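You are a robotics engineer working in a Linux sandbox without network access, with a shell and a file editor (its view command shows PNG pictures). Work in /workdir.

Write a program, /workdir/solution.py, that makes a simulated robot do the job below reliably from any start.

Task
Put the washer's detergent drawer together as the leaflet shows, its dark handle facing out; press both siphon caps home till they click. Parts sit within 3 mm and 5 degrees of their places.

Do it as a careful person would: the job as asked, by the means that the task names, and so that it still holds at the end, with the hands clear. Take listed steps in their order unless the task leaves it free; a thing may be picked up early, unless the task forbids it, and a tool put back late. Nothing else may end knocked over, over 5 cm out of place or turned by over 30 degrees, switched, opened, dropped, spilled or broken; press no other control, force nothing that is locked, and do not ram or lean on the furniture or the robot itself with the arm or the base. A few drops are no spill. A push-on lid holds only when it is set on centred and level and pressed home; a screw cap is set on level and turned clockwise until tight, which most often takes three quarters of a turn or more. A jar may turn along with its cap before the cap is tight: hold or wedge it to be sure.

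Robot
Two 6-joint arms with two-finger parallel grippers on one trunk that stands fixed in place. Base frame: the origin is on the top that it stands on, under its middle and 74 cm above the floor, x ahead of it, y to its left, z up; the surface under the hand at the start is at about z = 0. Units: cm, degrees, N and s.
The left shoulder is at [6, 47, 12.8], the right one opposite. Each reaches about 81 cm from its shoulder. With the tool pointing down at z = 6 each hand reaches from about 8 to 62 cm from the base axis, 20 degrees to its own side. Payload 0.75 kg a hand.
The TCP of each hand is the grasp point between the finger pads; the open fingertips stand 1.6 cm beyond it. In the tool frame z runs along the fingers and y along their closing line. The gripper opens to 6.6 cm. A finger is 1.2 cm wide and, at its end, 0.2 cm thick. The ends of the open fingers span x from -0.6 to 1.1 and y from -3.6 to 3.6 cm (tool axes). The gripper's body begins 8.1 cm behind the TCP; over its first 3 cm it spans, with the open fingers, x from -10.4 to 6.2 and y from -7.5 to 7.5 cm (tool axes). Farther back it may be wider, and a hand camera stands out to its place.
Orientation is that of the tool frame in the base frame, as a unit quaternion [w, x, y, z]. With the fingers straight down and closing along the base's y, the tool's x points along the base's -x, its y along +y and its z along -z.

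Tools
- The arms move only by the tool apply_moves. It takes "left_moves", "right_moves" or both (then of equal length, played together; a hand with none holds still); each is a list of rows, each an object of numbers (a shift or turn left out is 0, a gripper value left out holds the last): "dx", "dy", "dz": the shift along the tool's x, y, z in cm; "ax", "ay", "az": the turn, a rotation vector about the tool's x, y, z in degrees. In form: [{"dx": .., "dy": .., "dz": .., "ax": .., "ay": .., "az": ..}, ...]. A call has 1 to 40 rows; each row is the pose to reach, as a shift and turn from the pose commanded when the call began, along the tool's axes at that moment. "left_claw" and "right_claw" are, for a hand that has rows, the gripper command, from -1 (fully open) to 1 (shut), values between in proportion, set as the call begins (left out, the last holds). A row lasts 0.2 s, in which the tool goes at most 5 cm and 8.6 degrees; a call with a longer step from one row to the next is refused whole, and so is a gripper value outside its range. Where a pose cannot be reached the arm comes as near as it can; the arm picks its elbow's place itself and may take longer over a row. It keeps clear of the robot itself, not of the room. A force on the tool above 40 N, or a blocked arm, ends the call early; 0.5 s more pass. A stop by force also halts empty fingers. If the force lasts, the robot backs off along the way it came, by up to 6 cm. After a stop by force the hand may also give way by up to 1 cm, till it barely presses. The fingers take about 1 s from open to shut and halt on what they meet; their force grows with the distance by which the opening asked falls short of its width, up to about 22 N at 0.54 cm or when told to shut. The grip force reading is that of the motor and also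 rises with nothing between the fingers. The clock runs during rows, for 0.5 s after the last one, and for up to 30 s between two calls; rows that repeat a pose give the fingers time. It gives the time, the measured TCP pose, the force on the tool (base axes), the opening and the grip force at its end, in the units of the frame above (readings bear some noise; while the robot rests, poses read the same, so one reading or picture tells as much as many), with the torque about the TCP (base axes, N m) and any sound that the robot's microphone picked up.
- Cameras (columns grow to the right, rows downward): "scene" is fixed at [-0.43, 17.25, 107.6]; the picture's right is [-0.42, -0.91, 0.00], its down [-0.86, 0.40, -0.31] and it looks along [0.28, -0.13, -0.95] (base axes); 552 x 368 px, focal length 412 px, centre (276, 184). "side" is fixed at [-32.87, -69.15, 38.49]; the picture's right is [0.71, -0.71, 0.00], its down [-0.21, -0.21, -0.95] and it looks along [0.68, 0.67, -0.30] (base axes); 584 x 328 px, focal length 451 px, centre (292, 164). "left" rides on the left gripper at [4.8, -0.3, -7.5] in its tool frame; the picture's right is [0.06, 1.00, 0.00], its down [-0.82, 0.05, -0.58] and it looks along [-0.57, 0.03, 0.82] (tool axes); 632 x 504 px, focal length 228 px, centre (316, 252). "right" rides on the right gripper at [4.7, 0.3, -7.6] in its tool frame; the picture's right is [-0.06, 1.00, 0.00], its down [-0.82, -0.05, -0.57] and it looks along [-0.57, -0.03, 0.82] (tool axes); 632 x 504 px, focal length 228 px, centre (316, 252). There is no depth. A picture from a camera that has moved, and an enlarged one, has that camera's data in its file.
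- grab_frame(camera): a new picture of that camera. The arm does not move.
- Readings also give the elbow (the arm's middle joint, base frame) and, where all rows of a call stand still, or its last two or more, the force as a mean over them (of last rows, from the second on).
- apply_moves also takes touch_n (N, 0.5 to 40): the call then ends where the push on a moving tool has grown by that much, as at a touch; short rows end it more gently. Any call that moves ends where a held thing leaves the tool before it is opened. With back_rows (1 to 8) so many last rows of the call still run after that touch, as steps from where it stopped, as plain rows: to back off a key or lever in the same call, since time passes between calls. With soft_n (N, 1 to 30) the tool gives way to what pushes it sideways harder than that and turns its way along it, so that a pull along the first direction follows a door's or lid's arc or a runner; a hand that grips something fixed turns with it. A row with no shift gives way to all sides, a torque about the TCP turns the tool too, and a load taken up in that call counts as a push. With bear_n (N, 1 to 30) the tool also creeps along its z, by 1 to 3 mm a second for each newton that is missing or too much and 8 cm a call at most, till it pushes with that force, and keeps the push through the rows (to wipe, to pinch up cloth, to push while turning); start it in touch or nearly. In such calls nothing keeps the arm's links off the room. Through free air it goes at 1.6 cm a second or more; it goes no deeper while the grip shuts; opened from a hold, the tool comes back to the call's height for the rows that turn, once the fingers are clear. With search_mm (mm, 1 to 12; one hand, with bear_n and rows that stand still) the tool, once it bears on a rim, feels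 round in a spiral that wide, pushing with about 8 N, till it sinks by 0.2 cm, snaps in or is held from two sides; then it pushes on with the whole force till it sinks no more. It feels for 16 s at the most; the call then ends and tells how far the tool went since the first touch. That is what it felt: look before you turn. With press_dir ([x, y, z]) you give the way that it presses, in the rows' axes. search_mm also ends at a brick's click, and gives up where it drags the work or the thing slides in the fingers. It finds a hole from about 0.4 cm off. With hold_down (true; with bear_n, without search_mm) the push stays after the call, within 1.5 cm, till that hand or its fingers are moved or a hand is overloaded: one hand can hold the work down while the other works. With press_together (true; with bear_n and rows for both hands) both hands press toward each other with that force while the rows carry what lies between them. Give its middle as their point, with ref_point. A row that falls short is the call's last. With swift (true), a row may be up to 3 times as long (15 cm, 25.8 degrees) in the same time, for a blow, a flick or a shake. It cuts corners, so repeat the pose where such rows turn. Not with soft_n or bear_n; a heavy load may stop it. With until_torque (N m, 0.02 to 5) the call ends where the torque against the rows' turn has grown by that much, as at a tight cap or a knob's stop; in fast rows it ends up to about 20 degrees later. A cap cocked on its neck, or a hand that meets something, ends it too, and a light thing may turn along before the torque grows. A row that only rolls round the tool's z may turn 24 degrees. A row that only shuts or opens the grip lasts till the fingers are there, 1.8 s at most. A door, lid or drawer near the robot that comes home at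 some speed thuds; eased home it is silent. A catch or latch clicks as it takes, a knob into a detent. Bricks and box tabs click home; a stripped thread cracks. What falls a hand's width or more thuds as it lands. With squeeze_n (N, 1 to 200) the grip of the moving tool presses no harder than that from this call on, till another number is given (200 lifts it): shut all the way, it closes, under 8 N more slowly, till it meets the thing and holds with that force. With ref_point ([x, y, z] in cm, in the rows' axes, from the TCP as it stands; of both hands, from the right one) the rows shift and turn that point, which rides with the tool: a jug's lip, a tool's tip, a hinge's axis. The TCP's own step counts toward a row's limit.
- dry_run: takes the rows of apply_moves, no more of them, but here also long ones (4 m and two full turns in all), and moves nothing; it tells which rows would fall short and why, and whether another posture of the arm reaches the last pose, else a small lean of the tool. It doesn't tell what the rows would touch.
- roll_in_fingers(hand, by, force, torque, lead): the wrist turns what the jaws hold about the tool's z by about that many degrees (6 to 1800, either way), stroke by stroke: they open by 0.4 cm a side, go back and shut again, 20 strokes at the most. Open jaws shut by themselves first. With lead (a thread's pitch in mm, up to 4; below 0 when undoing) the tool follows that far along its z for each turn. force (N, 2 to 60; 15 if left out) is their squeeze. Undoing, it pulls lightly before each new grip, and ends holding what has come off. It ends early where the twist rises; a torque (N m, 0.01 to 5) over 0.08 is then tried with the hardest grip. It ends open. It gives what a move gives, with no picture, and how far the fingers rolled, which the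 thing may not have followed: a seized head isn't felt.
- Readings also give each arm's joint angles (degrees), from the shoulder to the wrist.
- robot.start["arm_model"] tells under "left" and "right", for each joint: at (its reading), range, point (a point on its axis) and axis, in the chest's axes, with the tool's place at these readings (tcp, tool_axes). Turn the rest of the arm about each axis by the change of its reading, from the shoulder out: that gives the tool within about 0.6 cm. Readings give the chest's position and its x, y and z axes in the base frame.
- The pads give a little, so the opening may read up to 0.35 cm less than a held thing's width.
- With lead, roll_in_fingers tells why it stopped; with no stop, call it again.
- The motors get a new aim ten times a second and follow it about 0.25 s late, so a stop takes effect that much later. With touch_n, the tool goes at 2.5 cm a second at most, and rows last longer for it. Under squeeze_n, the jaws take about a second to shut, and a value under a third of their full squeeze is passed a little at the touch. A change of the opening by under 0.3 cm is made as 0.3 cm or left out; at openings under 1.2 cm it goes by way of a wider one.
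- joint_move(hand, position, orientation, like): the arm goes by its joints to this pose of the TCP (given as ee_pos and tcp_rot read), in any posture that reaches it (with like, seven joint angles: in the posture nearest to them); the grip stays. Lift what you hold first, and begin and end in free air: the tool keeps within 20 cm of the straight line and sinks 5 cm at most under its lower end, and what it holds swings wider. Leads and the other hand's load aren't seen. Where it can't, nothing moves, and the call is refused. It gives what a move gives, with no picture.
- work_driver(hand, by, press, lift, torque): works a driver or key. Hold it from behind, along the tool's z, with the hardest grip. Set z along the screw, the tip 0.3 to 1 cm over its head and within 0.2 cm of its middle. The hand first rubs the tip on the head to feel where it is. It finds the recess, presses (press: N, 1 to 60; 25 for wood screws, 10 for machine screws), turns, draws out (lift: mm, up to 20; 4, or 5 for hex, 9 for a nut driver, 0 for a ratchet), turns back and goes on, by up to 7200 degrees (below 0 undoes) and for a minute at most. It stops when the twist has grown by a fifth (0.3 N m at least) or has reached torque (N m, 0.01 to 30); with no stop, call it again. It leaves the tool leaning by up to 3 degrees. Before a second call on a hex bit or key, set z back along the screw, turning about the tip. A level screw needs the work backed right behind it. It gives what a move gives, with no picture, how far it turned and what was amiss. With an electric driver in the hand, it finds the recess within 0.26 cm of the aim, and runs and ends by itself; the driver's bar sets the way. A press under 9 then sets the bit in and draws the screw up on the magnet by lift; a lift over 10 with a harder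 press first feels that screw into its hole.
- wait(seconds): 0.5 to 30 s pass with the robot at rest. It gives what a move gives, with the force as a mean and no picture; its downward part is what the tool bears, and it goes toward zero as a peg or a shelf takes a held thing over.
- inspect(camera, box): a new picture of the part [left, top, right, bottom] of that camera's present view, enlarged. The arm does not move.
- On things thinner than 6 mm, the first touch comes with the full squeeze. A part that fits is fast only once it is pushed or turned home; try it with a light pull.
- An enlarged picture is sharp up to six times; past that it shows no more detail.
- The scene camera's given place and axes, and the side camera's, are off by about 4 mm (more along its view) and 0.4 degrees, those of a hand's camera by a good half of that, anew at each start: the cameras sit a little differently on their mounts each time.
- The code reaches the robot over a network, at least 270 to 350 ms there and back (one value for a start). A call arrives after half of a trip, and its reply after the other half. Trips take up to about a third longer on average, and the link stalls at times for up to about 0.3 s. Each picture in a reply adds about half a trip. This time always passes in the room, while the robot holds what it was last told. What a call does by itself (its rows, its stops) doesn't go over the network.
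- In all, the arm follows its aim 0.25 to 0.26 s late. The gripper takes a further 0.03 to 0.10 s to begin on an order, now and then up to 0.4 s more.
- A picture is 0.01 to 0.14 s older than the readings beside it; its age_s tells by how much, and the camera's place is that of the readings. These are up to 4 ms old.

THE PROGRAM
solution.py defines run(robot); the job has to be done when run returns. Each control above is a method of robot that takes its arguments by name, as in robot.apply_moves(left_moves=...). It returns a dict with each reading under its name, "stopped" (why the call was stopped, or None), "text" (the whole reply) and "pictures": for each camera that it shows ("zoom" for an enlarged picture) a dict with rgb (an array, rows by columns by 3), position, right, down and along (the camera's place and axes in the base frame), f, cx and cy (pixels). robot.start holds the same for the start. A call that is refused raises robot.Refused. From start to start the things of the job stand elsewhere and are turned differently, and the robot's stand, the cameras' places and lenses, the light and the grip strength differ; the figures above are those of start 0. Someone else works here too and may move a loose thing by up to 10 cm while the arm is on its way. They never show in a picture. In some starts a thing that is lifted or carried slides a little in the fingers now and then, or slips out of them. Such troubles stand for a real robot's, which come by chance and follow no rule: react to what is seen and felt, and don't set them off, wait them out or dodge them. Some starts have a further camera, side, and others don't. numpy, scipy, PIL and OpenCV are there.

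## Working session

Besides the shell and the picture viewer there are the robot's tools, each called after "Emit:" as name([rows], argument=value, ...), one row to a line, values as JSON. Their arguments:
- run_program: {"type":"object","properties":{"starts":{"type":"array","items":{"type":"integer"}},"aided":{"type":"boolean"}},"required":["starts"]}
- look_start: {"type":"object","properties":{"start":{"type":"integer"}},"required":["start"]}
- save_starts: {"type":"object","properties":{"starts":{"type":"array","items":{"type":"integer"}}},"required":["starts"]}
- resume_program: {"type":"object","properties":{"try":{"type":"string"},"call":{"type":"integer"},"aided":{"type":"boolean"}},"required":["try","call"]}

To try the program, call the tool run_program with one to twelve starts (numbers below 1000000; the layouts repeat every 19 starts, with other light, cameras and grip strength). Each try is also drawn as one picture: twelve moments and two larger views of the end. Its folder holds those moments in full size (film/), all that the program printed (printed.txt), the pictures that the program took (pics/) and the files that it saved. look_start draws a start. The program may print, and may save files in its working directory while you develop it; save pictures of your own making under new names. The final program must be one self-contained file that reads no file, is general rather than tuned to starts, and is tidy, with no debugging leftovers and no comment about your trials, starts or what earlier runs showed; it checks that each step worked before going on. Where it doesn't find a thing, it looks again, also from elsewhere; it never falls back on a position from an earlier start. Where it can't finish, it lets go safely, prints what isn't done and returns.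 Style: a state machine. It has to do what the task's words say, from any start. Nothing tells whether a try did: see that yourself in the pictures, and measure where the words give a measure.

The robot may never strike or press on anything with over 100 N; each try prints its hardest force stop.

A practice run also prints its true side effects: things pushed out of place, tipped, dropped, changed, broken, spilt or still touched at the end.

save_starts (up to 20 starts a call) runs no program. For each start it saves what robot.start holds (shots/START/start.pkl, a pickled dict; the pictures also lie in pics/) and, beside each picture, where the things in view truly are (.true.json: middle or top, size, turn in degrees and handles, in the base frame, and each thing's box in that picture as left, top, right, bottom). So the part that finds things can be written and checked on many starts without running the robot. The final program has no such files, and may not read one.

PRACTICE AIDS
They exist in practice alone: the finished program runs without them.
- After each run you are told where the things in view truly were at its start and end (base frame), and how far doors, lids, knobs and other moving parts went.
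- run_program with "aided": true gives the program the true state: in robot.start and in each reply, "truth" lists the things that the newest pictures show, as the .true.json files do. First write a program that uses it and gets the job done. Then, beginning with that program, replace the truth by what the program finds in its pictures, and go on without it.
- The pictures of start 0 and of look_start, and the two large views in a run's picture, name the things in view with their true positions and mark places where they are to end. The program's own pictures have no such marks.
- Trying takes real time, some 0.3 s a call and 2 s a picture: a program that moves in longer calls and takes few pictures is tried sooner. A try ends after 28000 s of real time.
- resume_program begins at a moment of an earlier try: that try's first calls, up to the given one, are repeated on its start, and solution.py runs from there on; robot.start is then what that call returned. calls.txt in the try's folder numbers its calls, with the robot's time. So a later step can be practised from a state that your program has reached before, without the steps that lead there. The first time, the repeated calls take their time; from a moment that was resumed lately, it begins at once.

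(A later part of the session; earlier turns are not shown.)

```bash
cd /workdir && cat dev/p50_plan.py dev/p80_machine.py
```

```text
# ----------------------------------------------------------------------------
# Planning: ways through free air, grips, and places to look from
# ----------------------------------------------------------------------------

MARGIN = 2.0
STAND_OFF = 6.0
PAST_FINGERS = unit((-0.2, 0, 1))
Move = collections.namedtuple("Move", "cost thing hand grip start end purpose")


def plan_route(hand, room, goal, rng, margin=MARGIN):
    """Joint readings that lead the arm to `goal` clear of the room, or None."""
    start, opening, load = hand.joints(), hand.opening(), hand.load_balls()

    def clearance(q):
        return room.clearance(hand.calibration.links(q), opening, load)

    ends = [(q, clearance(q)) for q in (start, goal)]
    if ends[1][1] < 0:
        return None

    def is_free(q):
        need = min([margin] + [c + 0.15 * np.abs(q - end) @ LEVERS for end, c in ends])
        return clearance(q) >= need - 0.3

    def passable(route):
        points = [a + (b - a) * t for a, b in itertools.pairwise([start] + route)
                  for t in np.linspace(0, 1, 2 + int(np.abs(b - a) @ LEVERS / 2.5))]
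        return all(is_free(points[i]) for i in rng.permutation(len(points)))

    def raised(q, rise):
        higher = hand.calibration.readings_for(shift(z=rise) @ hand.calibration.links(q)[3])
        return q if higher is None else higher

    if passable([goal]):
        return [goal]
    for count in range(600):
        if count % 2:
            vias = np.array([start, goal]) - (0, count / 15, 0, 0, 0, 0)
        else:
            level = max(hand.calibration.links(q)[3][2, 3] for q in (start, goal)) + rng.uniform(0, 3 + count / 20)
            vias = np.array([raised(q, level - hand.calibration.links(q)[3][2, 3]) for q in (start, goal)])
        vias += rng.uniform(0, count / 12) * rng.normal(size=(2, 6)) * (0.4, 0.3, 0.6, 0.5, 0.5, 1.0)
        route = [*np.clip(vias, JOINT_LOW + 3, JOINT_HIGH - 3), goal]
        if passable(route):
            return next(r for r in (route[1:], route[::2], route) if passable(r))
    return None


def strain(hand, room, T, opening, least=0.1):
    """How awkward a tool pose is for a hand; infinite where it cannot be taken."""
    q = hand.calibration.readings_for(T)
    if q is None or headroom(q) < 1.5 or q[2] < JOINT_LOW[2] + 6:
        return math.inf
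    links = hand.calibration.links(q)
    if room.clearance(links, opening) < least:
        return math.inf
    shy = sum(2.5 * math.exp(-(np.abs(q - mishap) @ LEVERS / 20) ** 2) for mishap in hand.mishaps)
    shy += 3 * ramp(intrusion(links, opening), -0.3, 3.0)
    return float(ramp(headroom(q), 8, 2) + ramp(q[2], 50, 26) + ramp(q[4], 35, 14) + shy)


def stood_off(T, distance=STAND_OFF):
    return T @ shift(z=-distance)


def viewpoints(hand, room, middle, rng, fault, distances=(19, 28), leans=(0, 60), margin=MARGIN):
    """Joint readings, best first, for the hand's camera to look at a point; `fault(q, eye)` rates them."""
    lens, found = hand.calibration.mount()[:3, 3], []
    for _ in range(1500):
        attitude = tool_down(rng.uniform(0, 360), rng.uniform(*leans)) @ turn("z", rng.uniform(0, 360))
        T = pose(middle) @ attitude @ pose(-rng.uniform(*distances) * PAST_FINGERS - lens)
        cost = strain(hand, room, T, FULL_OPENING, margin)
        if cost < math.inf:
            q = hand.calibration.readings_for(T)
            found.append((cost + fault(q, carry(T, lens)) + abs(q[3]) / 150 + abs(q[5]) / 300, q))
    return [q for cost, q in sorted(found, key=lambda item: item[0])[:8] if cost < math.inf]


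def behind_balls(eye, points, balls):
    """Which points these balls hide from an eye."""
    way, to_balls = points - eye, balls[:, :3] - eye
    length = np.linalg.norm(way, axis=1)
    along = to_balls @ (way / length[:, None]).T
    nearest = np.clip(along, 0, length)
    return ((to_balls ** 2).sum(1)[:, None] - 2 * along * nearest + nearest ** 2 < (balls[:, 3:] + 0.35) ** 2).any(0)


def grip_strain(hand, room, T, opening, rise, slope):
    """The strain of coming to a tool pose, and of rising from it with a load. `slope` limits that of the closing line."""
    if T[2, 2] > -0.45 or abs(T[2, 1]) > slope:
        return math.inf
    cost = (angle_between(T[:3, 2], -UP) / 40) ** 2 + 12 * abs(T[2, 1])
    for weight, place, least in ((1, T, 0.1), (0.3, stood_off(T), 0.6), (0.3, shift(z=rise) @ T, 0.1)):
        cost += weight * strain(hand, room, place, opening, least)
        if cost == math.inf:
            break
    return cost


def swivelled(thing, T, angle):
    middle = carry(T, thing.shape.middle)
    return pose(middle) @ turn("z", angle) @ pose(-middle) @ T


def holds(hands, room, thing, T, among=None, swivels=(0,), rise=3.0, letting_go=False):
    """For each (hand, grip) that suits a thing at T: the cost, and the thing's like pose for that grip."""
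    swivels = [angle for angle in swivels
               if angle == 0 or room.gap(part_balls(thing.shape, swivelled(thing, T, angle)), table=False) > 0.3]
    likes = [(abs(angle) / 10, swivelled(thing, T, angle) @ twin) for angle in swivels for twin in thing.twins]
    room, found, slope = room.plus(thing.shape, T), {}, 0.8 if thing.astray else 0.3
    for hand, grip in itertools.product(hands, thing.grips) if among is None else among:
        opening = grip.loose if letting_go else grip.wide
        costs = [extra + grip_strain(hand, room, like @ grip.T, opening, rise, slope) for extra, like in likes]
        if min(costs) < math.inf:
            found[hand, grip] = min(costs), likes[int(np.argmin(costs))][1]
    return found


def seat_holds(hands, room, part, drawer_pose, among=None):
    """The holds with which a part can be set into the drawer."""
    seat = shift(z=part.let_go) @ drawer_pose @ part.seat
    found = holds(hands, room, part, seat, among, rise=part.hurdles[0] + 1.5 - part.let_go, letting_go=True)
    return {key: (cost, shift(z=-part.let_go) @ T) for key, (cost, T) in found.items()}


def least_cost(found):
    return min((cost for cost, _ in found.values()), default=math.inf)


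def cheapest(moves):
    return min((move for move in moves if move), key=lambda move: move.cost, default=None)


def best_move(thing, picks, places, purpose):
    return cheapest(Move(picks[key][0] + places[key][0], thing, *key, picks[key][1], places[key][1], purpose)
                    for key in picks if key in places)


def plan_parking(hands, room, part, picks, seats, rng, keep_off=None):
    """A move of a part to a free spot from which it can go on into its seat, if `seats` has any."""
    moves, is_odd = [], any(grip in part.odd_grips for _, grip in picks)
    rests = part.falls if is_odd else [part.rest if part.stands else np.eye(4)]
    for rest in itertools.islice(itertools.cycle(rests), 2000):
        place = shift(rng.uniform(12, 52), rng.uniform(-38, 38)) @ turn("z", rng.uniform(0, 360)) @ rest
        balls = part_balls(part.shape, place)
        if room.gap(balls, table=False) < 3.0 or (keep_off is not None and ball_gap(balls, keep_off) < 12):
            continue
        onward = best_move(part, holds(hands, room, part, place, seats), seats, "seat")
        first = (onward or not seats) and best_move(part, picks, holds(hands, room, part, place, picks), "park")
        if first:
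            way = np.linalg.norm(place[:3, 3] - part.T[:3, 3])
            moves.append(first._replace(cost=first.cost + (onward.cost if onward else 0) + 1.5 + way / 40))
        if len(moves) == 15:
            break
    return cheapest(moves)


def pickings(world, part):
    """The holds with which a part can be taken, or the one with which it is held."""
    hand = world.hand_with(part)
    if hand:
        return {(hand, hand.hold): (0.0, part.T)}
    return holds(world.hands, world.room(part), part, part.T, swivels=(0,) if part.astray else part.swivels)


def seating_cost(world, room, drawer_pose, usable):
    """How awkward it is to set parts into the drawer, each with the holds that are usable for it."""
    cost = 0.0
    for part, among in usable.items():
        if cost < math.inf:
            cost += least_cost(seat_holds(world.hands, room.plus(world.drawer.shape, drawer_pose), part, drawer_pose, among))
    return cost


def plan_shove(world, parts, rng):
    """A slide of the drawer, short if it can be, after which these parts can be set in."""
    hands, drawer = [hand for hand in world.hands if hand.load is None], world.drawer
    room = world.room(drawer)
    picks = holds(hands, room, drawer, drawer.T, rise=0)
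    usable = {part: None if part.stands else pickings(world, part) or None for part in parts}
    floor = min(1.0, room.gap(part_balls(drawer.shape, drawer.T), table=False))
    moves = []
    for count in range(600):
        far = 1.0 if count < 300 else 2.5
        heading, distance, angle = rng.uniform(0, 360), 4.2 * far * math.sqrt(rng.random()), rng.uniform(-26, 26) * far
        step = distance * turn("z", heading)[:3, 0]
        way = [pose(t * step) @ swivelled(drawer, drawer.T, t * angle) for t in (0.33, 0.66, 1)]
        if any(room.gap(part_balls(drawer.shape, T), table=False) < floor for T in way):
            continue
        moved, turned = gap(world.drawer_at_first @ pose(drawer.shape.middle), way[-1] @ pose(drawer.shape.middle))
        cost = abs(angle) / 15 + 10 * ramp(max(moved / 5, turned / 30), 0.85, 1.2) + seating_cost(world, room, way[-1], usable)
        move = cost < math.inf and best_move(drawer, picks, holds(hands, room, drawer, way[-1], picks, rise=0), "shove")
        if move:
            moves.append(move._replace(cost=0.5 * move.cost + cost))
        if len(moves) == 15 or (moves and count == 299):
            break
    return cheapest(moves)


def takeovers(taker, part, odd_grip, seats):
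    """The (cost, grip, twin) with which a hand can take a part that the other has by an odd grip, best first."""
    def swept(T, opening):
        return np.concatenate([moved_balls(stood_off(T, distance), tool_balls(opening)) for distance in (0, 2, 4)])

    giver, found = swept(odd_grip.T, odd_grip.width), []
    for grip, twin in itertools.product(part.grips, part.twins):
        free = ball_gap(giver, swept(twin @ grip.T, grip.wide))
        if free > 0.5:
            found.append((seats.get((taker, grip), [8.0])[0] + 3 * ramp(free, 2.5, 0.5), grip, twin))
    return sorted(found, key=lambda item: item[0])


def plan_rescue(world, part, seats):
    """A move that picks up a fallen part by an odd grip, for the other hand to take it over."""
    picks = holds(world.hands, world.room(part), part, part.T, itertools.product(world.hands, part.odd_grips))
    return cheapest(Move(cost + onward + abs(grip.T[0, 3]) / 5, part, hand, grip, T, T, "hand over")
                    for (hand, grip), (cost, T) in picks.items()
                    for onward, *_ in takeovers(world.other(hand), part, grip, seats)[:1])


def plan_meeting(world, giver, rng):
    """A move by which the other hand takes over a held part in the air; the part is at its `end`."""
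    part, taker, room = giver.load, world.other(giver), world.room()
    options = takeovers(taker, part, giver.hold, seat_holds([taker], room, part, world.drawer.T))[:8]
    moves = []
    for attitude in Rotation.from_quat(rng.normal(size=(8000, 4))).as_matrix():
        T = pose(rng.uniform((20, -18, 18), (42, 18, 34)), attitude) @ pose(-part.shape.middle)
        tool = T @ giver.grip
        cost = strain(giver, room, tool, FULL_OPENING, 3.0)
        if cost == math.inf or room.gap(part_balls(part.shape, T)) < 4:
            continue
        cost += strain(giver, room, stood_off(tool), FULL_OPENING, 3.0) + tool[2, 2]
        beside = Room(room.groups, arm_balls(giver.calibration.links(giver.calibration.readings_for(tool)), 0)[FINGER_BALLS:])
        for onward, grip, twin in options:
            aim = T @ twin @ grip.T
            more = sum(strain(taker, beside, place, grip.wide, 0.5) for place in (aim, stood_off(aim))) + aim[2, 2]
            if cost + more < math.inf:
                moves.append(Move(cost + more + onward, part, taker, grip, T @ twin, T, "hand over"))
        if len(moves) > 150:
            break
    return cheapest(moves)


def plan_move(world, part, rng):
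    """The next move on the way to seating a part, or None if there is none."""
    hands, room, picks, holder = world.hands, world.room(part), pickings(world, part), world.hand_with(part)
    if holder and holder.hold in part.odd_grips:
        return Move(0.0, part, holder, holder.hold, part.T, part.T, "hand over")
    if picks and (not part.examined or (holder and holder.is_askew())):
        return plan_parking(hands, room, part, picks, {}, rng)
    seats = seat_holds(hands, room, part, world.drawer.T)
    best = best_move(part, picks, seats, "seat")
    if picks and seats and part.stands and not (best and best.cost < least_cost(seats) + 3.0):
        best = cheapest([best, plan_parking(hands, room, part, picks, seats, rng)])
    if part.astray:
        best = best or plan_rescue(world, part, seats)
    if not picks:
        return best or plan_clearing(world, part, rng)
    to_come = [other for other in world.parts if not other.seated]
    return best or plan_shove(world, to_come, rng) or plan_shove(world, [part], rng)


def plan_clearing(world, part, rng):
    """A move of another part that keeps the hands from getting at this one."""
    hands = world.hands
    for other in world.parts:
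        if other is not part and other.stands and not other.seated and other.T is not None:
            if holds(hands, world.room(part, other), part, part.T, swivels=part.swivels):
                room, picks = world.room(other), pickings(world, other)
                seats = seat_holds(hands, room, other, world.drawer.T)
                return plan_parking(hands, room, other, picks, seats, rng, part_balls(part.shape, part.T))
    return None
# ----------------------------------------------------------------------------
# The job, as a state machine: each state does its work and names the next
# ----------------------------------------------------------------------------

MOST_SETBACKS, MOST_MOVES, MOST_PRESSES = 7, 12, 3


class Job:
    """Setbacks, moves and presses are counted for the part in hand; `clicks` were heard before its turn."""

    def __init__(self, robot):
        self.world = World(robot)
        self.skills = Skills(self.world)
        self.to_do, self.move = list(self.world.parts), None
        self.setbacks = self.moves = self.presses = self.clicks = 0

    @property
    def part(self):
        return self.to_do[0]

    def run(self):
        state = self.clear_view
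        while state:
            try:
                state = state()
            except Trouble as trouble:
                print(f"Setback: {trouble}.")
                self.setbacks += 1
                state = self.recover if self.setbacks <= MOST_SETBACKS and self.to_do else self.stand_down

    def clear_view(self):
        for hand in self.world.hands:
            hand.step(self.skills.home(hand), pace=0.8, rests=1)
        return self.survey

    def survey(self):
        world = self.world
        self.skills.go_home()
        ready = all(hand.calibration.is_done() for hand in world.hands)
        needed = [world.drawer, world.leaflet] + ([self.part] if ready else [])
        for thing in world.survey(needed):
            if (ready or thing in needed) and not self.skills.search(thing) and thing in needed:
                raise Trouble(f"cannot find the {thing.name}")
        self.skills.go_home()
        return self.calibrate if not ready else self.press if self.part.seated else self.plan

    def calibrate(self):
        world = self.world
        hand, was = next(hand for hand in world.hands if not hand.calibration.is_done()), world.drawer.T
        self.skills.calibrate(hand)
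        self.skills.go_home(hand)
        if not world.confirm(world.drawer, was, doubtful=False) or gap(was, world.drawer.T)[0] > 0.5:
            hand.calibration.sightings.clear()
            raise Trouble("the drawer has moved")
        world.drawer_at_first = world.drawer.T
        if hand.side == "left":
            world.find_side_wall(hand)
        return self.survey

    def plan(self):
        if not self.part.examined and not self.world.hand_with(self.part):
            self.skills.examine(self.part)
        self.move, self.moves = plan_move(self.world, self.part, self.skills.rng), self.moves + 1
        if self.move is None or self.moves > MOST_MOVES:
            raise Trouble(f"no hand can bring the {self.part.name} to its place")
        return self.take

    def take(self):
        if self.move.hand.load is None:
            self.skills.take(self.move)
        return {"seat": self.insert, "park": self.park, "shove": self.shove, "hand over": self.hand_over}[self.move.purpose]

    def park(self):
        self.skills.lift(self.move.hand)
        self.skills.touch_down(self.move)
        if self.move.thing.stands:
            self.skills.let_go(self.move.hand)
            self.move.thing.T = self.move.end
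        else:
            self.skills.lift(self.move.hand)
        return self.survey

    def shove(self):
        self.skills.shove(self.move)
        return self.survey

    def hand_over(self):
        self.skills.lift(self.move.hand)
        self.skills.hand_over(self.move.hand)
        return self.survey

    def insert(self):
        self.skills.lift(self.move.hand)
        self.skills.insert(self.move)
        return self.release

    def release(self):
        if not self.skills.release(self.move):
            self.skills.retake(self.move)
            raise Trouble(f"the {self.part.name} did not sit in its place")
        self.world.join(self.part)
        return self.press if self.part.wants_press else self.next_part

    def press(self):
        if self.world.link.clicks == self.clicks:
            self.skills.press(self.part)
            self.presses += 1
        self.part.wants_press = self.world.link.clicks == self.clicks
        return self.survey if self.part.wants_press and self.presses < MOST_PRESSES else self.next_part

    def next_part(self):
        self.to_do.pop(0)
        self.setbacks, self.moves, self.presses, self.clicks = 0, 0, 0, self.world.link.clicks
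        return self.survey if self.to_do else self.stand_down

    def recover(self):
        for hand in self.world.hands:
            if not self.skills.is_home(hand):
                hand.mishaps.append(hand.joints())
                self.skills.get_clear(hand)
        return self.survey

    def stand_down(self):
        """Put down whatever is still held, take the hands away, and tell what is not done."""
        world, skills = self.world, self.skills
        for hand in world.hands:
            with contextlib.suppress(Trouble):
                skills.get_clear(hand)
                if hand.load is not None:
                    skills.put_away(hand)
            with contextlib.suppress(Trouble):
                skills.go_home(hand)
        undone = [f"the {part.name} is not in" if not part.seated else f"the {part.name} has not clicked"
                  for part in world.parts if not part.seated or part.wants_press]
        print("Not done: " + "; ".join(undone) + "." if undone else "The drawer is put together.")


def run(robot):
    Job(robot).run()
```

```bash
cd /workdir && cat dev/p70_skills.py
```

```text
# ----------------------------------------------------------------------------
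# What the hands can do
# ----------------------------------------------------------------------------

PRESS_GRIPS = top_grips(shift(z=CAP_LENGTH + 0.5), 0.0, (0, 12, 24, 36))
LOOKOUTS = ((30, 5), (20, 30), (45, 25), (50, 0), (8, 12))
RIM_POINTS = np.array([[x, y, RIM] for x in (-8.5, 0, 8.5) for y in (-10, -3.3, 3.3, 10) if x or abs(y) == 10])


def height(part, place):
    """How far the highest foot of a part is above a place."""
    return carry(inv(place) @ part.T, part.feet)[:, 2].max()


class Skills:
    """Single steps of the job. Each checks its result and raises Trouble if that is wrong."""

    def __init__(self, world):
        self.world, self.rng = world, np.random.default_rng(0)

    def home(self, hand):
        return pose((26, -47 * SIDE[hand.side], 27)) @ tool_down(0)

    def go(self, hand, goals, margin=MARGIN):
        """Take the arm through free air to the first of these joint readings that it can get to."""
        room = self.world.room(beside=hand)
        for least, goal in itertools.product((margin + 1.0, margin, margin / 2), goals):
            route = None if goal is None else plan_route(hand, room, goal, self.rng, least)
            if route:
                return hand.travel(route)
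        raise Trouble(f"the {hand.side} arm finds no free way")

    def go_to(self, hand, T):
        self.go(hand, [hand.calibration.readings_for(T)])

    def is_home(self, hand):
        return gap(hand.tool(), self.home(hand))[0] < 6

    def go_home(self, *hands):
        for hand in hands or sorted(self.world.hands, key=lambda hand: hand.load is not None):
            if not self.is_home(hand):
                self.go_to(hand, self.home(hand))

    def sight(self, hand, view):
        """Take over where a view's camera has turned out to be."""
        hand.drift = view.camera.T @ inv(hand.calibration.camera(hand.joints()))
        hand.track_load()

    def calibrate(self, hand):
        """Learn how the arm truly stands, from looks at the drawer in varied postures."""
        world, calibration, drawer = self.world, hand.calibration, self.world.drawer
        for _ in range(10):
            margin = 2.5 if len(calibration.sightings) > 1 else 5.0
            fault = lambda q, eye: -0.4 * np.linalg.slogdet(calibration.doubt(q))[1]
            self.go(hand, viewpoints(hand, world.room(beside=hand), drawer.middle(), self.rng, fault,
                                     (24, 34), (0, 45), margin), margin)
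            view = world.view(hand, globe(drawer.middle(), drawer.radius + margin))
            if hand.side not in world.gains:
                world.gains[hand.side] = white_balance(view.rgb)
                view = world.view(hand, globe(drawer.middle(), drawer.radius + margin))
            q, told = hand.joints(), view.camera.T
            errors = [np.zeros(6), *self.rng.multivariate_normal(np.zeros(6), calibration.doubt(q), 14)]
            quality, covariance = best_fit([(view, drawer)], [[(view.camera, told @ from_twist(e))] for e in errors],
                                           lambda: [Tie(view.camera, 2, 5)], world.known(), 2.4, 0.85)
            if quality > 0.7:
                calibration.learn(q, view.camera.T, covariance)
            if calibration.is_done():
                return
        raise Trouble(f"the {hand.side} camera does not see the drawer well")

    def search(self, thing):
        """Look for a thing all over the table with the hands' cameras."""
        world = self.world
        first = [] if thing.near is None else [thing.near * (1, 1, 0)]
        for hand in sorted(world.hands, key=lambda hand: SIDE[hand.side] * first[0][1] if first else 0):
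            for spot in first + [np.array([x, -SIDE[hand.side] * y, 0.0]) for x, y in LOOKOUTS]:
                goals = viewpoints(hand, world.room(beside=hand), spot, self.rng, lambda q, eye: 0, (28, 42), (0, 40), 6.0)
                if goals:
                    self.go(hand, goals, 6.0)
                    if world.seek(thing, world.view(hand), hand):
                        return True
            self.go_home(hand)
        return False

    def look(self, hands, thing, around=None):
        """Find a thing that rests on the table, and the hands relative to it. Returns their views."""
        world, was = self.world, thing.T
        views = [world.view(hand, globe(thing.middle(), thing.radius + 2.0) if around is None else around) for hand in hands]
        quality = refit(views, thing, world.known())
        if quality < (GOOD_FIT if gap(was, thing.T)[0] > 0.5 else UNTOLD - 0.05):
            thing.T = was
            raise Trouble(f"the {thing.name} is not where it was")
        world.put(thing, thing.T)
        for hand, view in zip(hands, views):
            self.sight(hand, view)
        return views

    def locate(self, hand, part):
        """Find by a close look from aslant how high and how tilted a part is that has gone astray; tells if it has."""
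        world, was = self.world, part.T
        others, arm, corners = world.known(part), world.other(hand).balls(), carry(was, part.shape.corners)

        def fault(q, eye):
            seen = in_sight(eye, corners + UP, others) & ~behind_balls(eye, corners, arm)
            return -5 * seen.mean() - 5 * np.abs(unit(carry(inv(was), eye) - part.shape.middle)).min()

        goals = viewpoints(hand, world.room(beside=hand), part.middle(), self.rng, fault, (22, 32), (10, 65), 4.0)
        if not goals:
            return False
        self.go(hand, goals)
        view = world.view(hand, globe(part.middle(), part.radius + 4.0))
        if world.hand_with(part):
            poses = [was] + [pose(1.2 * self.rng.normal(size=3)) @ was for _ in range(40)]
        else:
            poses = [was, *upsets(part, was, world.lenses["scene"].told[:3, 3], 120)]
        for _ in range(2):
            quality, _ = best_fit([(view, part)], [[(part, T)] for T in poses], lambda: [table_tie(part)], others, 1.0, 0.9)
            poses = [part.T] + [jolt @ part.T for jolt in JOLTS]
        if quality < GOOD_FIT:
            part.T = was
        return quality >= GOOD_FIT

    def check_face(self, hand, part, face):
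        """Turn a part's pose the right way round by a look at either of two telling sides; tells if it could."""
        world, others = self.world, self.world.known(part)

        def fault(q, eye):
            costs = []
            for T in (part.T, part.T @ face.backward):
                spots = carry(T, face.spots)
                angle = angle_between(eye - spots.mean(0), T[:3, :3] @ face.normal)
                hidden = 1 - np.mean([in_sight(eye + 2.5 * jolt[:3, 3], spots, others) for jolt in JOLTS])
                costs.append(math.inf if angle > 64 else abs(angle - 36) / 15 + 10 * hidden)
            return min(costs)

        goals = viewpoints(hand, world.room(beside=hand), part.middle(), self.rng, fault, (19, 34), (25, 65))
        for first in range(0, min(len(goals), 4), 3):
            self.go(hand, goals[first:])
            verdict = facing(self.look([hand], part)[0], part, face, others)
            if verdict:
                part.T = part.T if verdict > 0 else part.T @ face.backward
                return True
        return False

    def examine(self, part):
        """Find out how a part lies, and which way round, with whichever hand can see that."""
        checks = [functools.partial(self.check_face, face=face) for face in part.faces]
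        checks = [self.locate] + checks if part.astray else checks[-1:]
        for hand in sorted(self.world.hands, key=lambda hand: SIDE[hand.side] * part.T[1, 3]):
            while checks and checks[0](hand, part):
                checks.pop(0)
            if checks:
                self.go_home(hand)
        if checks and part.astray:
            raise Trouble(f"cannot see how the {part.name} has fallen")
        part.examined = not checks

    def take(self, move):
        """Grip a thing that rests on the table or in the other hand."""
        hand, thing, grip, other = move.hand, move.thing, move.grip, self.world.other(move.hand)
        like = inv(thing.T) @ move.start
        if other.load is not thing:
            self.go_home(other)
        hand.open(grip.wide)
        self.go_to(hand, stood_off(move.start @ grip.T))
        self.look([hand], thing)
        hand.step(stood_off(thing.T @ like @ grip.T, 2.5), rests=1, learn=True)
        view, = self.look([hand], thing)
        if thing.examined and any(facing(view, thing, face, self.world.known()) < 0 for face in thing.faces[-1:]):
            thing.examined = False
            raise Trouble(f"the {thing.name} lies the other way round")
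        self.close_on(move, thing.T @ like)

    def close_on(self, move, T):
        """Bring the open fingers around the thing of a move, which is at T, and shut them.

        To catch the edges of a thing that lies flat, the fingertips go down till they touch what it lies on.
        """
        hand, thing, grip, aim = move.hand, move.thing, move.grip, T @ move.grip.T
        hand.settle(aim, 0.15, way=aim[:3, 2], tries=4)
        if thing.astray and grip in thing.odd_grips:
            hand.step(stood_off(aim, -0.35), pace=0.08, rests=2)
        tool = hand.tool()
        hand.shut()
        if not hand.is_closed_on(grip) or hand.opening() > grip.width + 0.1:
            raise Trouble(f"the fingers have not closed on the {thing.name}")
        hand.load, hand.hold = thing, grip
        hand.regrip(inv(T) @ tool)
        thing.astray &= grip not in thing.grips

    def hand_over(self, giver):
        """Have the other hand take the held part by a proper grip."""
        part, meeting = giver.load, plan_meeting(self.world, giver, self.rng)
        if meeting is None:
            raise Trouble(f"the hands find no place to pass on the {part.name}")
        self.go_to(giver, meeting.end @ giver.grip)
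        if not self.locate(meeting.hand, part):
            raise Trouble(f"the {part.name} is not to be seen")
        self.take(meeting._replace(start=part.T @ inv(meeting.end) @ meeting.start))
        self.let_go(giver)

    def lift(self, hand):
        """Raise the held part straight up, out of whatever it stands in."""
        drawer, balls = self.world.drawer, moved_balls(hand.tool(), hand.load_balls())
        at_drawer = Room([(drawer.T, [drawer.shape.bounds])]).gap(balls, table=False) < 0.5
        rise = (8.0 if at_drawer else 4.2) - balls[:, 2].min()
        hand.load.lifted = True
        if rise > 0:
            hand.step(shift(z=rise) @ hand.tool(), pace=0.3, rests=1)

    def let_go(self, hand):
        hand.open(hand.hold.loose)
        hand.step(stood_off(hand.tool(), 2.0), pace=0.3)
        hand.step(stood_off(hand.tool(), STAND_OFF - 2.0), rests=1)

    def touch_down(self, move):
        """Set the held part on the table, which also rights it between the fingers."""
        hand = move.hand
        grip = hand.hold.T if hand.is_askew() else hand.grip
        T = move.end @ grip
        sunk = -moved_balls(T, hand.load_balls())[:, 2].min()
        self.go_to(hand, shift(z=3.5 + sunk) @ T)
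        hand.settle(shift(z=0.8 + sunk) @ T, 0.25, tries=3)
        hand.step(shift(z=-0.15) @ T, pace=0.08, rests=2)
        hand.regrip(grip)

    def put_away(self, hand):
        """Leave the held part on a free spot of the table."""
        world, part = self.world, hand.load
        move = plan_parking([hand], world.room(), part, pickings(world, part), {}, self.rng)
        if move is None:
            raise Trouble(f"there is no room for the {part.name}")
        self.touch_down(move)
        self.let_go(hand)

    def post_watcher(self, hand, seat):
        """Have the other hand watch, from the side, how the held part meets the drawer."""
        world, part, watcher = self.world, hand.load, self.world.other(hand)
        places = [shift(z=height) @ seat for height in (part.let_go, part.hurdles[0] + 0.5)]
        poses = [place @ hand.grip for place in places]
        arms = [arm_balls(hand.links(hand.reach(T)), FULL_OPENING / 2) for T in poses + [stood_off(poses[0])]]
        room = world.room(beside=watcher)
        room = Room(room.groups, np.concatenate([room.balls, *arms]))
        clouds = [carry(place, part.shape.corners) for place in places] + [carry(world.drawer.T, RIM_POINTS)]
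        others, across, lens = world.known(part), poses[0][:3, 1], world.lenses[watcher.side]
        middle = np.concatenate(clouds[:2]).mean(0)

        def fault(q, eye):
            links, cost = watcher.calibration.links(q), 0.0
            fingers = arm_balls(links, FULL_OPENING)[:FINGER_BALLS]
            for weight, points, arm in zip((3, 7, 3), clouds, (arms[0], arms[1], arms[1])):
                pixels = lens.project(carry(inv(links[3] @ watcher.calibration.mount()), points))
                seen = ((pixels > 15) & (pixels < lens.size - 15)).all(1) & ~behind_balls(eye, points, np.r_[arm, fingers])
                cost += weight * (1 - (seen & in_sight(eye, points + 0.2 * unit(eye - points), others)).mean())
            way = eye - middle
            cost += 8 * ramp(abs(unit(way) @ across), 0.55, 0.1) - 2 * abs(unit(way) @ across)
            return cost + abs(angle_between(way, UP) - 50) / 25 + np.linalg.norm(way) / 14

        watcher.open(FULL_OPENING)
        self.go(watcher, viewpoints(watcher, room, middle, self.rng, fault, (19, 36), (25, 70)))

    def watch(self, hand, part):
        """Both hands' views of a part at the drawer, which also tell where the hands and the drawer are."""
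        world = self.world
        around = np.r_[globe(part.middle(), part.radius + 1.5), globe(carry(world.drawer.T, part.seat[:3, 3]), 9.0)]
        return self.look([hand, world.other(hand)], world.drawer, around)

    def observe(self, hand):
        """Find how the held part stands to the drawer. While little of it shows, it is taken to be where it was."""
        world, part = self.world, hand.load
        hand.regrip(hand.grip)
        views = self.watch(hand, part)
        quality = refit_held(views, part, world.drawer, hand.tool(), hand.hold, world.known())
        if quality < GOOD_FIT:
            hand.track_load()
            if quality < BAD_FIT:
                raise Trouble(f"the {part.name} is not to be seen")
            return
        ties = [Tie(view.camera, 0.1, 0.15) for view in views] + [held_tie(part, hand.hold, views[0].camera)]
        fit([(view, thing) for view in views for thing in (part, world.drawer)], ties, world.known(), 0.15)
        hand.grip = inv(part.T) @ views[0].camera.T @ inv(hand.calibration.mount())
        for some, view in zip((hand, world.other(hand)), views):
            self.sight(some, view)

    def lower(self, hand, place, level, end):
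        """Lower the held part, which is aimed at a level above a place, to the height `end` or till it meets resistance."""
        free = hand.bearing()

        def blocked():
            return hand.bearing() > free + 7 or height(hand.load, place) > level + 0.9

        while height(hand.load, place) > end + 0.15:
            level -= float(np.clip(height(hand.load, place) - end, 0.2, 1.2))
            hand.step(shift(z=level) @ place @ hand.grip, pace=0.08, rests=2)
            if blocked():
                hand.send([], rests=6)
                if blocked():
                    break
        return level

    def line_up(self, hand, aim, hurdle):
        """Hold the part just over a hurdle, as exactly as the arm can; `aim` is its place in the drawer's frame."""
        world, part = self.world, hand.load
        hand.approach(shift(z=hurdle + 1.2) @ world.drawer.T @ aim @ hand.grip)
        self.observe(hand)
        if hand.is_askew():
            raise Trouble(f"the {part.name} has turned in the fingers")
        T = shift(z=hurdle + 0.5) @ world.drawer.T @ aim @ hand.grip
        hand.settle(T, 0.05 + 0.005 * part.radius, carry(inv(hand.grip), part.feet))

    def insert(self, move):
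        """Set the held part into the drawer. Wherever it catches, line it up anew, against the way that it strayed."""
        hand, part, drawer = move.hand, move.thing, self.world.drawer
        like = inv(drawer.T) @ move.end
        self.go_to(hand, shift(z=part.hurdles[0] + 3.0) @ move.end @ hand.grip)
        self.post_watcher(hand, move.end)
        self.observe(hand)
        hurdle, misses, against = part.hurdles[0], 0, np.zeros(3)
        while misses < 10:
            round_about = carry(turn("z", 137 * misses), (0.015 * max(misses - 2, 0), 0, 0))
            aim = pose(against + round_about) @ part.bias @ like
            self.line_up(hand, aim, hurdle)
            level = self.lower(hand, drawer.T @ aim, hurdle + 0.5, max(hurdle - 0.7, part.let_go - 0.2))
            self.observe(hand)
            strayed = (inv(drawer.T) @ part.T - part.bias @ like)[:3, 3] * (1, 1, 0)
            ahead = [h for h in part.hurdles if h < hurdle - 0.5]
            end = ahead[0] + 1.6 if ahead else part.let_go - 0.2
            if end + 0.4 < height(part, drawer.T @ like) < hurdle - 0.25:
                hand.step(shift(z=level) @ drawer.T @ like @ hand.grip, pace=0.08, rests=2)
                self.lower(hand, drawer.T @ like, level, end)
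                self.observe(hand)
            reached = height(part, drawer.T @ like)
            if reached < part.let_go + 0.4:
                return
            if ahead and reached < end + 0.5:
                hurdle = ahead[0]
            else:
                hurdle = max([reached] + [h for h in part.hurdles if h < reached + 1.8])
                misses, against = misses + 1, np.clip(0.7 * against - 0.5 * strayed, -0.2, 0.2)
        raise Trouble(f"the {part.name} does not go in")

    def release(self, move):
        """Let go of a part in the drawer; tells whether it sits in its place."""
        world, part = self.world, move.thing
        like = min((part.seat @ twin for twin in part.twins), key=lambda T: gap(world.drawer.T @ T, part.T)[1])
        self.let_go(move.hand)
        part.T = world.drawer.T @ like
        views = self.watch(move.hand, part)
        part.T = seat = world.drawer.T @ like
        quality = refit_seated(views, part, world.known())
        if quality < BAD_FIT:
            raise Trouble(f"the {part.name} is not in the drawer")
        return quality < GOOD_FIT or height(part, seat) < 0.3

    def retake(self, move):
        """Grip a part again that has been let go of in the drawer."""
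        move.hand.step(stood_off(move.thing.T @ move.grip.T, 2.5), rests=1)
        self.close_on(move, move.thing.T)

    def press(self, cap):
        """Press a cap down with the shut fingertips, ever harder till it clicks."""
        world, seat = self.world, self.world.drawer.T @ cap.seat
        options = holds(world.hands, world.room(), cap, seat, itertools.product(world.hands, PRESS_GRIPS), letting_go=True)
        if not options:
            raise Trouble(f"no hand reaches the top of the {cap.name}")
        (hand, grip), (_, like) = min(options.items(), key=lambda item: item[1][0])
        over_cap, clicks = inv(world.drawer.T) @ like @ grip.T, world.link.clicks
        self.go_home(world.other(hand))
        hand.shut()
        self.go_to(hand, shift(z=3.0) @ world.drawer.T @ over_cap)
        self.look([hand], world.drawer)
        T = world.drawer.T @ over_cap
        hand.settle(T, 0.15, hand.TIPS[:1], tries=4)
        hand.step(shift(z=-0.8) @ T, pace=0.08, rests=2)
        for force in (8, 12, 16, 20, 25, 30):
            if world.link.clicks == clicks:
                hand.push(-force * UP)
        hand.step(shift(z=3.0) @ T, pace=0.3, rests=1)

    def shove(self, move):
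        """Slide the held drawer over the table."""
        hand = move.hand
        for _ in range(2):
            hand.step(shift(z=0.1) @ move.end @ hand.grip, pace=0.15, rests=1)
        self.let_go(hand)
        self.world.put(move.thing, move.end)

    def get_clear(self, hand):
        """Draw a hand straight back from whatever it is near, with its part if it still has one."""
        if isinstance(hand.load, Part):
            hand.shut()
            if hand.is_closed_on(hand.hold):
                return self.lift(hand)
            self.world.lose(hand.load)
        hand.open(min(FULL_OPENING, hand.opening() + 1.0))
        if self.world.room(beside=hand).clearance(hand.links(), hand.opening()) < 2.5:
            hand.step(stood_off(hand.tool(), 4.0), pace=0.3, rests=1)
```

```bash
cd /workdir && cat dev/p60_world.py dev/p40_room.py
```

```text
# ----------------------------------------------------------------------------
# What is known of the table, and the looks that keep it up to date
# ----------------------------------------------------------------------------

NEAREST_WALL = 59.5


def globe(middle, radius):
    """Points that span a ball."""
    return middle + radius * np.r_[np.eye(3), -np.eye(3), unit(list(itertools.product((-1, 1), repeat=3)))]


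class World:
    """The hands, and the things where they were last seen."""

    def __init__(self, robot):
        self.link = Link(robot)
        self.hands = [Hand(self.link, side) for side in SIDE]
        self.drawer, self.leaflet, self.holder, self.parts = make_drawer(), make_leaflet(), make_holder(), make_parts()
        self.things = [self.leaflet, self.drawer, self.holder] + self.parts
        self.gate = next(part for part in self.parts if part.name == "gate")
        self.lenses = {name: View(picture) for name, picture in robot.start["pictures"].items()}
        self.gains = {"scene": white_balance(self.lenses["scene"].rgb)}
        self.side_wall, self.drawer_at_first, self.last_scene = NEAREST_WALL, None, None

    def other(self, hand):
        return next(other for other in self.hands if other is not hand)

    def hand_with(self, thing):
        return next((hand for hand in self.hands if hand.load is thing), None)

    def known(self, *but):
        return [thing for thing in self.things if thing.T is not None and thing not in but]

    def room(self, *but, beside=None):
        """The room without these things and what the hands hold; with the other arm, if it is for the hand `beside`."""
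        held = [hand.load for hand in self.hands]
        groups = [(np.eye(4), [*FURNITURE, block(-50, 150, self.side_wall, 99, -9, 150)])]
        groups += [(thing.T, thing.shape.boxes) for thing in self.known(*but, *held)]
        if self.leaflet.T is not None:
            groups.append((self.leaflet.T @ inv(self.leaflet.rest), [block(-21, 21, LEAFLET_DEPTH - 4, 40, 0, 26)]))
            wall = self.leaflet.T[0, 3] + LEAFLET_DEPTH
            groups.append((np.eye(4), [block(wall, wall + 20, -99, 99, -9, 150)]))
        if beside is None:
            return Room(groups)
        other = self.other(beside)
        if other.load is not None:
            groups.append((other.load.T, other.load.shape.boxes))
        return Room(groups, other.balls())

    def view(self, hand=None, around=None):
        """A picture from a hand's camera or else the scene's, enlarged around these points if any are given."""
        name = hand.side if hand else "scene"
        lens, box = self.lenses[name], None
        if around is not None:
            c = carry(inv(hand.camera() if hand else lens.told), around)
            u = np.clip(lens.project(c), 0, lens.size)
            part = max((np.ptp(u, axis=0) / lens.size).max(), 1 / 6, lens.f / max(c[:, 2].mean(), 1.0) / 40)
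            if part < 0.9:
                corner = np.clip((u.min(0) + u.max(0) - part * lens.size) / 2, 0, (1 - part) * lens.size)
                box = [int(round(v)) for v in (*corner, *(corner + part * lens.size))]
        picture = self.link.picture(name, box)
        view = View(picture, Node(hand.camera()) if hand else None, self.gains.get(name, 1.0))
        view.blind = self._arms_in(view, hand)
        if hand is None and self.last_scene is not None:
            view.compare(self.last_scene)
        return view

    def _arms_in(self, view, own):
        """Where the robot hides the table. The fingers' outline is taken from their dark paint."""
        height, width = view.blind.shape
        eye, grid = view.camera.T[:3, 3], np.stack(np.meshgrid(np.arange(1.5, width, 4), np.arange(1.5, height, 4)), -1)
        far = eye + 200 * view.rays(grid.reshape(-1, 2))
        fingers = np.concatenate([hand.balls()[:FINGER_BALLS] + (0, 0, 0, 0.25) for hand in self.hands])
        arms = np.concatenate([hand.balls()[FINGER_BALLS:] for hand in self.hands if hand is not own] + [MAST_AND_HEAD])
        arms, fingers = (cv2.resize(behind_balls(eye, far, balls).reshape(grid.shape[:2]).astype(np.float32), (width, height))
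                         for balls in (arms, fingers))
        dark = cv2.morphologyEx((likeness(view.soft, "dark") > 0.6).astype(np.float32), cv2.MORPH_OPEN, np.ones((3, 3)))
        return np.maximum(arms, fingers * cv2.dilate(dark, np.ones((5, 5))))

    def find_side_wall(self, hand):
        """Look where the wood of the table ends beside a hand."""
        view, ys = self.view(hand), np.arange(NEAREST_WALL - 3, 80, 0.2)
        strip = np.array([[[x, y, 0.0] for y in ys] for x in hand.tool()[0, 3] + np.arange(-8.0, 2.0)])
        wood = view.sample(1 - likeness(view.soft, "grey"), view.pixels(strip)).mean(0) > 0.5
        self.side_wall = max(NEAREST_WALL, ys[np.argmin(wood[:-1].tolist() + [False])] - 0.5)

    def put(self, thing, T):
        """Note a thing's pose. The holder of the plates is where the gate stands."""
        if thing is self.gate and not (thing.lifted or thing.astray):
            self.holder.T = None if T is None else T @ inv(thing.rest)
        thing.T = T

    def lose(self, thing):
        """Forget a thing's pose, but not its whereabouts. The drawer is never far from where it was."""
        thing.near = thing.middle()
        if thing is not self.drawer:
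            self.put(thing, None)

    def join(self, part):
        """A seated part is from then on seen as a piece of the drawer."""
        part.seated, part.T = True, None
        self.drawer.shape = Assembly(self.drawer.body, [(some.shape, some.seat) for some in self.parts if some.seated])

    def confirm(self, thing, T, hand=None, doubtful=True):
        """Look closely at whether a thing rests near T, and if so keep its exact pose.

        A fit that has strayed from its start is tried again from where it has got to, with the lookalikes.
        """
        was, reach = thing.T, 0.6 + thing.radius / 20
        view = self.view(hand, globe(carry(T, thing.shape.middle), thing.radius + 1.5 + 1.5 * thing.astray))
        wary = thing is self.drawer or (doubtful and thing.near is not None and not thing.astray)
        for attempt, least in enumerate((0.72, 0.72, 0.68 if wary else GOOD_FIT)):
            poses = [T @ move for move in [np.eye(4), *(thing.lookalikes if doubtful or attempt else ())]]
            if thing.astray and (doubtful or attempt):
                poses += upsets(thing, T, view.camera.T[:3, 3], 20 + attempt) if attempt else self.guesses(thing, view)
            self.put(thing, T)
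            quality, _ = best_fit([(view, thing)], [[(thing, start)] for start in poses], lambda: [table_tie(thing)],
                                  self.known(), reach)
            shown = Edges(view, thing, self.known()).search(4).open.sum() > min(80, 0.3 * len(Edges(view, thing).p))
            distance, angle = gap(T, thing.T)
            if shown and quality > least and (attempt == 2 or (distance < reach and angle < 20)):
                self.put(thing, thing.T)
                thing.examined &= not thing.astray
                return True
            keep = quality > GOOD_FIT or attempt or thing.astray or not doubtful
            T = thing.T if keep else next(iter(self.guesses(thing, view)), T)
        self.put(thing, was)
        return False

    def guesses(self, thing, view):
        """Likely poses of a thing, where there is room for it. The dividers stand in the holder's outer slots."""
        rests = [thing.rest, *(thing.falls if thing.astray else ())]
        rated = [pair for rest in rests for pair in Silhouette(view, thing, self.known(self.holder), rest).guesses()]
        found = [T for rate, T in sorted(rated, key=lambda pair: -pair[0]) if rate > 0.35]
        if thing.shape.colour == "grey" and self.holder.T is not None and not thing.astray:
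            found = [self.holder.T @ shift(y=y) @ thing.rest for y in (-HOLDER_PITCH, HOLDER_PITCH)] + found
        others = [other for other in self.known(thing, self.holder) if other is not self.leaflet]
        room = self.room(thing, self.holder)
        return [T for T in found if thing is self.leaflet or (room.gap(part_balls(thing.shape, T), table=False) > -1.5 and all(
            np.linalg.norm(carry(T, thing.shape.middle) - other.middle()) > 1.5 for other in others))]

    def seek(self, thing, view, hand=None):
        """Look for a thing anywhere in a view. One that has been seen before may have fallen since."""
        if thing is self.leaflet:
            thing.T = next(iter(self.guesses(thing, view)), None)
            return thing.T is not None
        thing.examined = False
        for thing.astray in (False, True) if thing.falls and thing.near is not None else (False,):
            if any(self.confirm(thing, T, hand) for T in self.guesses(thing, view)[:3 if thing.astray else 5]):
                return True
        return False

    def scene_views(self, whole, thing):
        """Ever more trouble to find a thing: near where it was, in the whole picture, and bit by bit."""
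        in_holder = thing.shape.colour == "grey" and not thing.lifted and self.holder.T is not None
        if in_holder or thing.near is not None:
            yield self.view(around=globe(self.holder.middle() if in_holder else thing.near, thing.radius + 8))
        yield whole
        for x, y in itertools.product((28, 8, 48), (22, -22, 0, -42, 42)):
            yield self.view(around=globe(np.array([x, y, 2.0]), 15))

    def survey(self, wanted=()):
        """Check with the scene camera where everything is, `wanted` things closely. Returns what it cannot find."""
        view = self.view()
        loose = [part for part in self.parts if not part.seated and not self.hand_with(part)]
        lost = []
        for thing in [self.drawer, self.leaflet] + sorted(loose, key=lambda part: (part.shape.colour == "grey", -part.radius)):
            if thing.T is None:
                lost.append(thing)
            elif thing is not self.leaflet:
                rate = Silhouette(view, thing, self.known(self.holder), thing.T).rate()[0]
                if (thing in wanted or rate < 0.2) and not self.confirm(thing, thing.T, doubtful=False):
                    lost.append(thing)
        for thing in self.known():
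            if thing in lost:
                self.lose(thing)
        missing = [thing for thing in lost if not any(self.seek(thing, some) for some in self.scene_views(view, thing))]
        if not any(thing.astray for thing in wanted):
            self.last_scene = view
        return missing
# ----------------------------------------------------------------------------
# Keeping clear: the arms are balls (x, y, z, radius), the room is boxes
# ----------------------------------------------------------------------------

# A finger's sections: z, half of the spread along x, y beyond the opening, radius.
FINGER = np.array([[1.35, 0.38, 0.08, 0.24], [0.6, 0.55, 0.28, 0.34], [-0.3, 0.75, 0.5, 0.5], [-1.6, 1.05, 0.95, 0.75],
                   [-3.2, 1.4, 1.4, 1.05], [-5.2, 2.0, 1.65, 1.25], [-7.0, 1.3, 1.65, 1.5]])
FINGER_BALLS = 4 * len(FINGER)
PALM = np.array([[x, y, -9.2, 2.4] for x in (-1.0, 1.0) for y in (-6.2, -3.1, 0, 3.1, 6.2)]
                + [[4.7, 0, -8.3, 2.0], [-8.5, -0.8, -12.2, 3.5], [-8.5, 0.8, -12.2, 3.5], [-4.5, 0, -12.5, 2.6],
                   [0, 0, -13, 3.8]])
WRIST = np.array([[0, 0, -16.5, 4.0], [0, 0, -20, 4.6]])
LOWER_LINK = np.array([[0, 0, z, r] for z, r in ((0, 5.5), (5, 4.5), (10, 4.2), (15, 4.0), (20, 4.6), (25, 4.6))])
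UPPER_LINK = np.array([[0, 0, z, 4.8] for z in (14, 20, 26, 30)])
MAST_AND_HEAD = np.array([[x - 0.29 * z, y, z, 1.5] for x, y, z in [*itertools.product([2.0], [0], range(6, 68, 2)),
                                                                    *itertools.product((5.6, 7.4), (-3, -1, 1, 3), (64, 69))]])
FURNITURE = np.array([slab(0, 0, 11, 11, 0, 4.5), block(-50, 2.5, -3, 3, 0, 120)]
                     + [slab(6, y, size, size, 0, top) for y in (-47, 47) for size, top in ((19, 2.5), (12, 8))])


def moved_balls(T, balls):
    return np.c_[carry(T, balls[:, :3]), balls[:, 3]]


@functools.lru_cache(maxsize=64)
def tool_balls(opening):
    fingers = [[sx * x, sy * (y + opening / 2), z, r] for sy in (-1, 1) for z, x, y, r in FINGER for sx in (-1, 1)]
    return np.r_[fingers, PALM, WRIST]


def arm_balls(links, opening):
    """The fingers, the rest of the hand, the wrist and the two links, in that order."""
    base, elbow, _, tool = links
    return np.r_[moved_balls(tool, tool_balls(round(opening, 1))), moved_balls(elbow, LOWER_LINK),
                 moved_balls(base, UPPER_LINK)]


def part_balls(shape, T):
    """Points all over a shape's bounding box."""
    ticks = [np.linspace(lo, hi, 2 + int((hi - lo) / 2.5)) for lo, hi in shape.bounds.T]
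    return moved_balls(T, np.array([[*p, 0.0] for p in itertools.product(*ticks)]))


def ball_gap(some, others):
    return float((cdist(some[:, :3], others[:, :3]) - some[:, 3:] - others[:, 3]).min(initial=np.inf))


class Room:
    """What an arm has to keep clear of: (pose, boxes) groups, and the balls of the other arm."""

    def __init__(self, groups, balls=np.zeros((0, 4))):
        self.groups, self.balls = list(groups), balls
        frames = np.array([inv(T @ pose(box.mean(0)))[:3] for T, boxes in self.groups for box in boxes])
        self.axes, self.origins = frames[:, :, :3].reshape(-1, 3).T, frames[:, :, 3].reshape(-1)
        self.halves = np.array([(box[1] - box[0]) / 2 for _, boxes in self.groups for box in boxes])

    def plus(self, shape, T):
        return Room(self.groups + [(T, shape.boxes)], self.balls)

    def gap(self, balls, table=True):
        """The least distance of these balls from anything."""
        out = np.abs(balls[:, :3] @ self.axes + self.origins).reshape(len(balls), -1, 3) - self.halves
        distance = np.sqrt((np.maximum(out, 0) ** 2).sum(2)) + np.minimum(out.max(2), 0)
        least = min((distance.min(1) - balls[:, 3]).min(), ball_gap(balls, self.balls) - 1.0)
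        return min(least, (balls[:, 2] - balls[:, 3]).min()) if table else least

    def clearance(self, links, opening, load=None):
        """The least gap of an arm, with the balls of its load in the tool's frame, from the room and itself."""
        balls = arm_balls(links, opening)
        if load is not None:
            balls = np.r_[moved_balls(links[3], load), balls]
        rest = len(WRIST) + len(LOWER_LINK) + len(UPPER_LINK)
        own = ball_gap(balls[:-rest - 1], balls[len(WRIST) - rest:-len(UPPER_LINK) - 1])
        own = min(own, ball_gap(balls[:-rest], balls[-len(UPPER_LINK):]))
        return min(self.gap(balls), own + 2.0, 0.55 * (3.0 - intrusion(links, opening)))


# Somewhere within these boxes about the feet of the arms, the robot lets a hand go no farther.
KEEP_OUT = Room([(shift(SHOULDER[0], y), [slab(0, 0, 24.5, 31, 0, 9), slab(0, 0, 13, 26, 0, 19)]) for y in (-47, 47)])


def intrusion(links, opening):
    return -KEEP_OUT.gap(moved_balls(links[3], tool_balls(round(opening, 1))), table=False)
```

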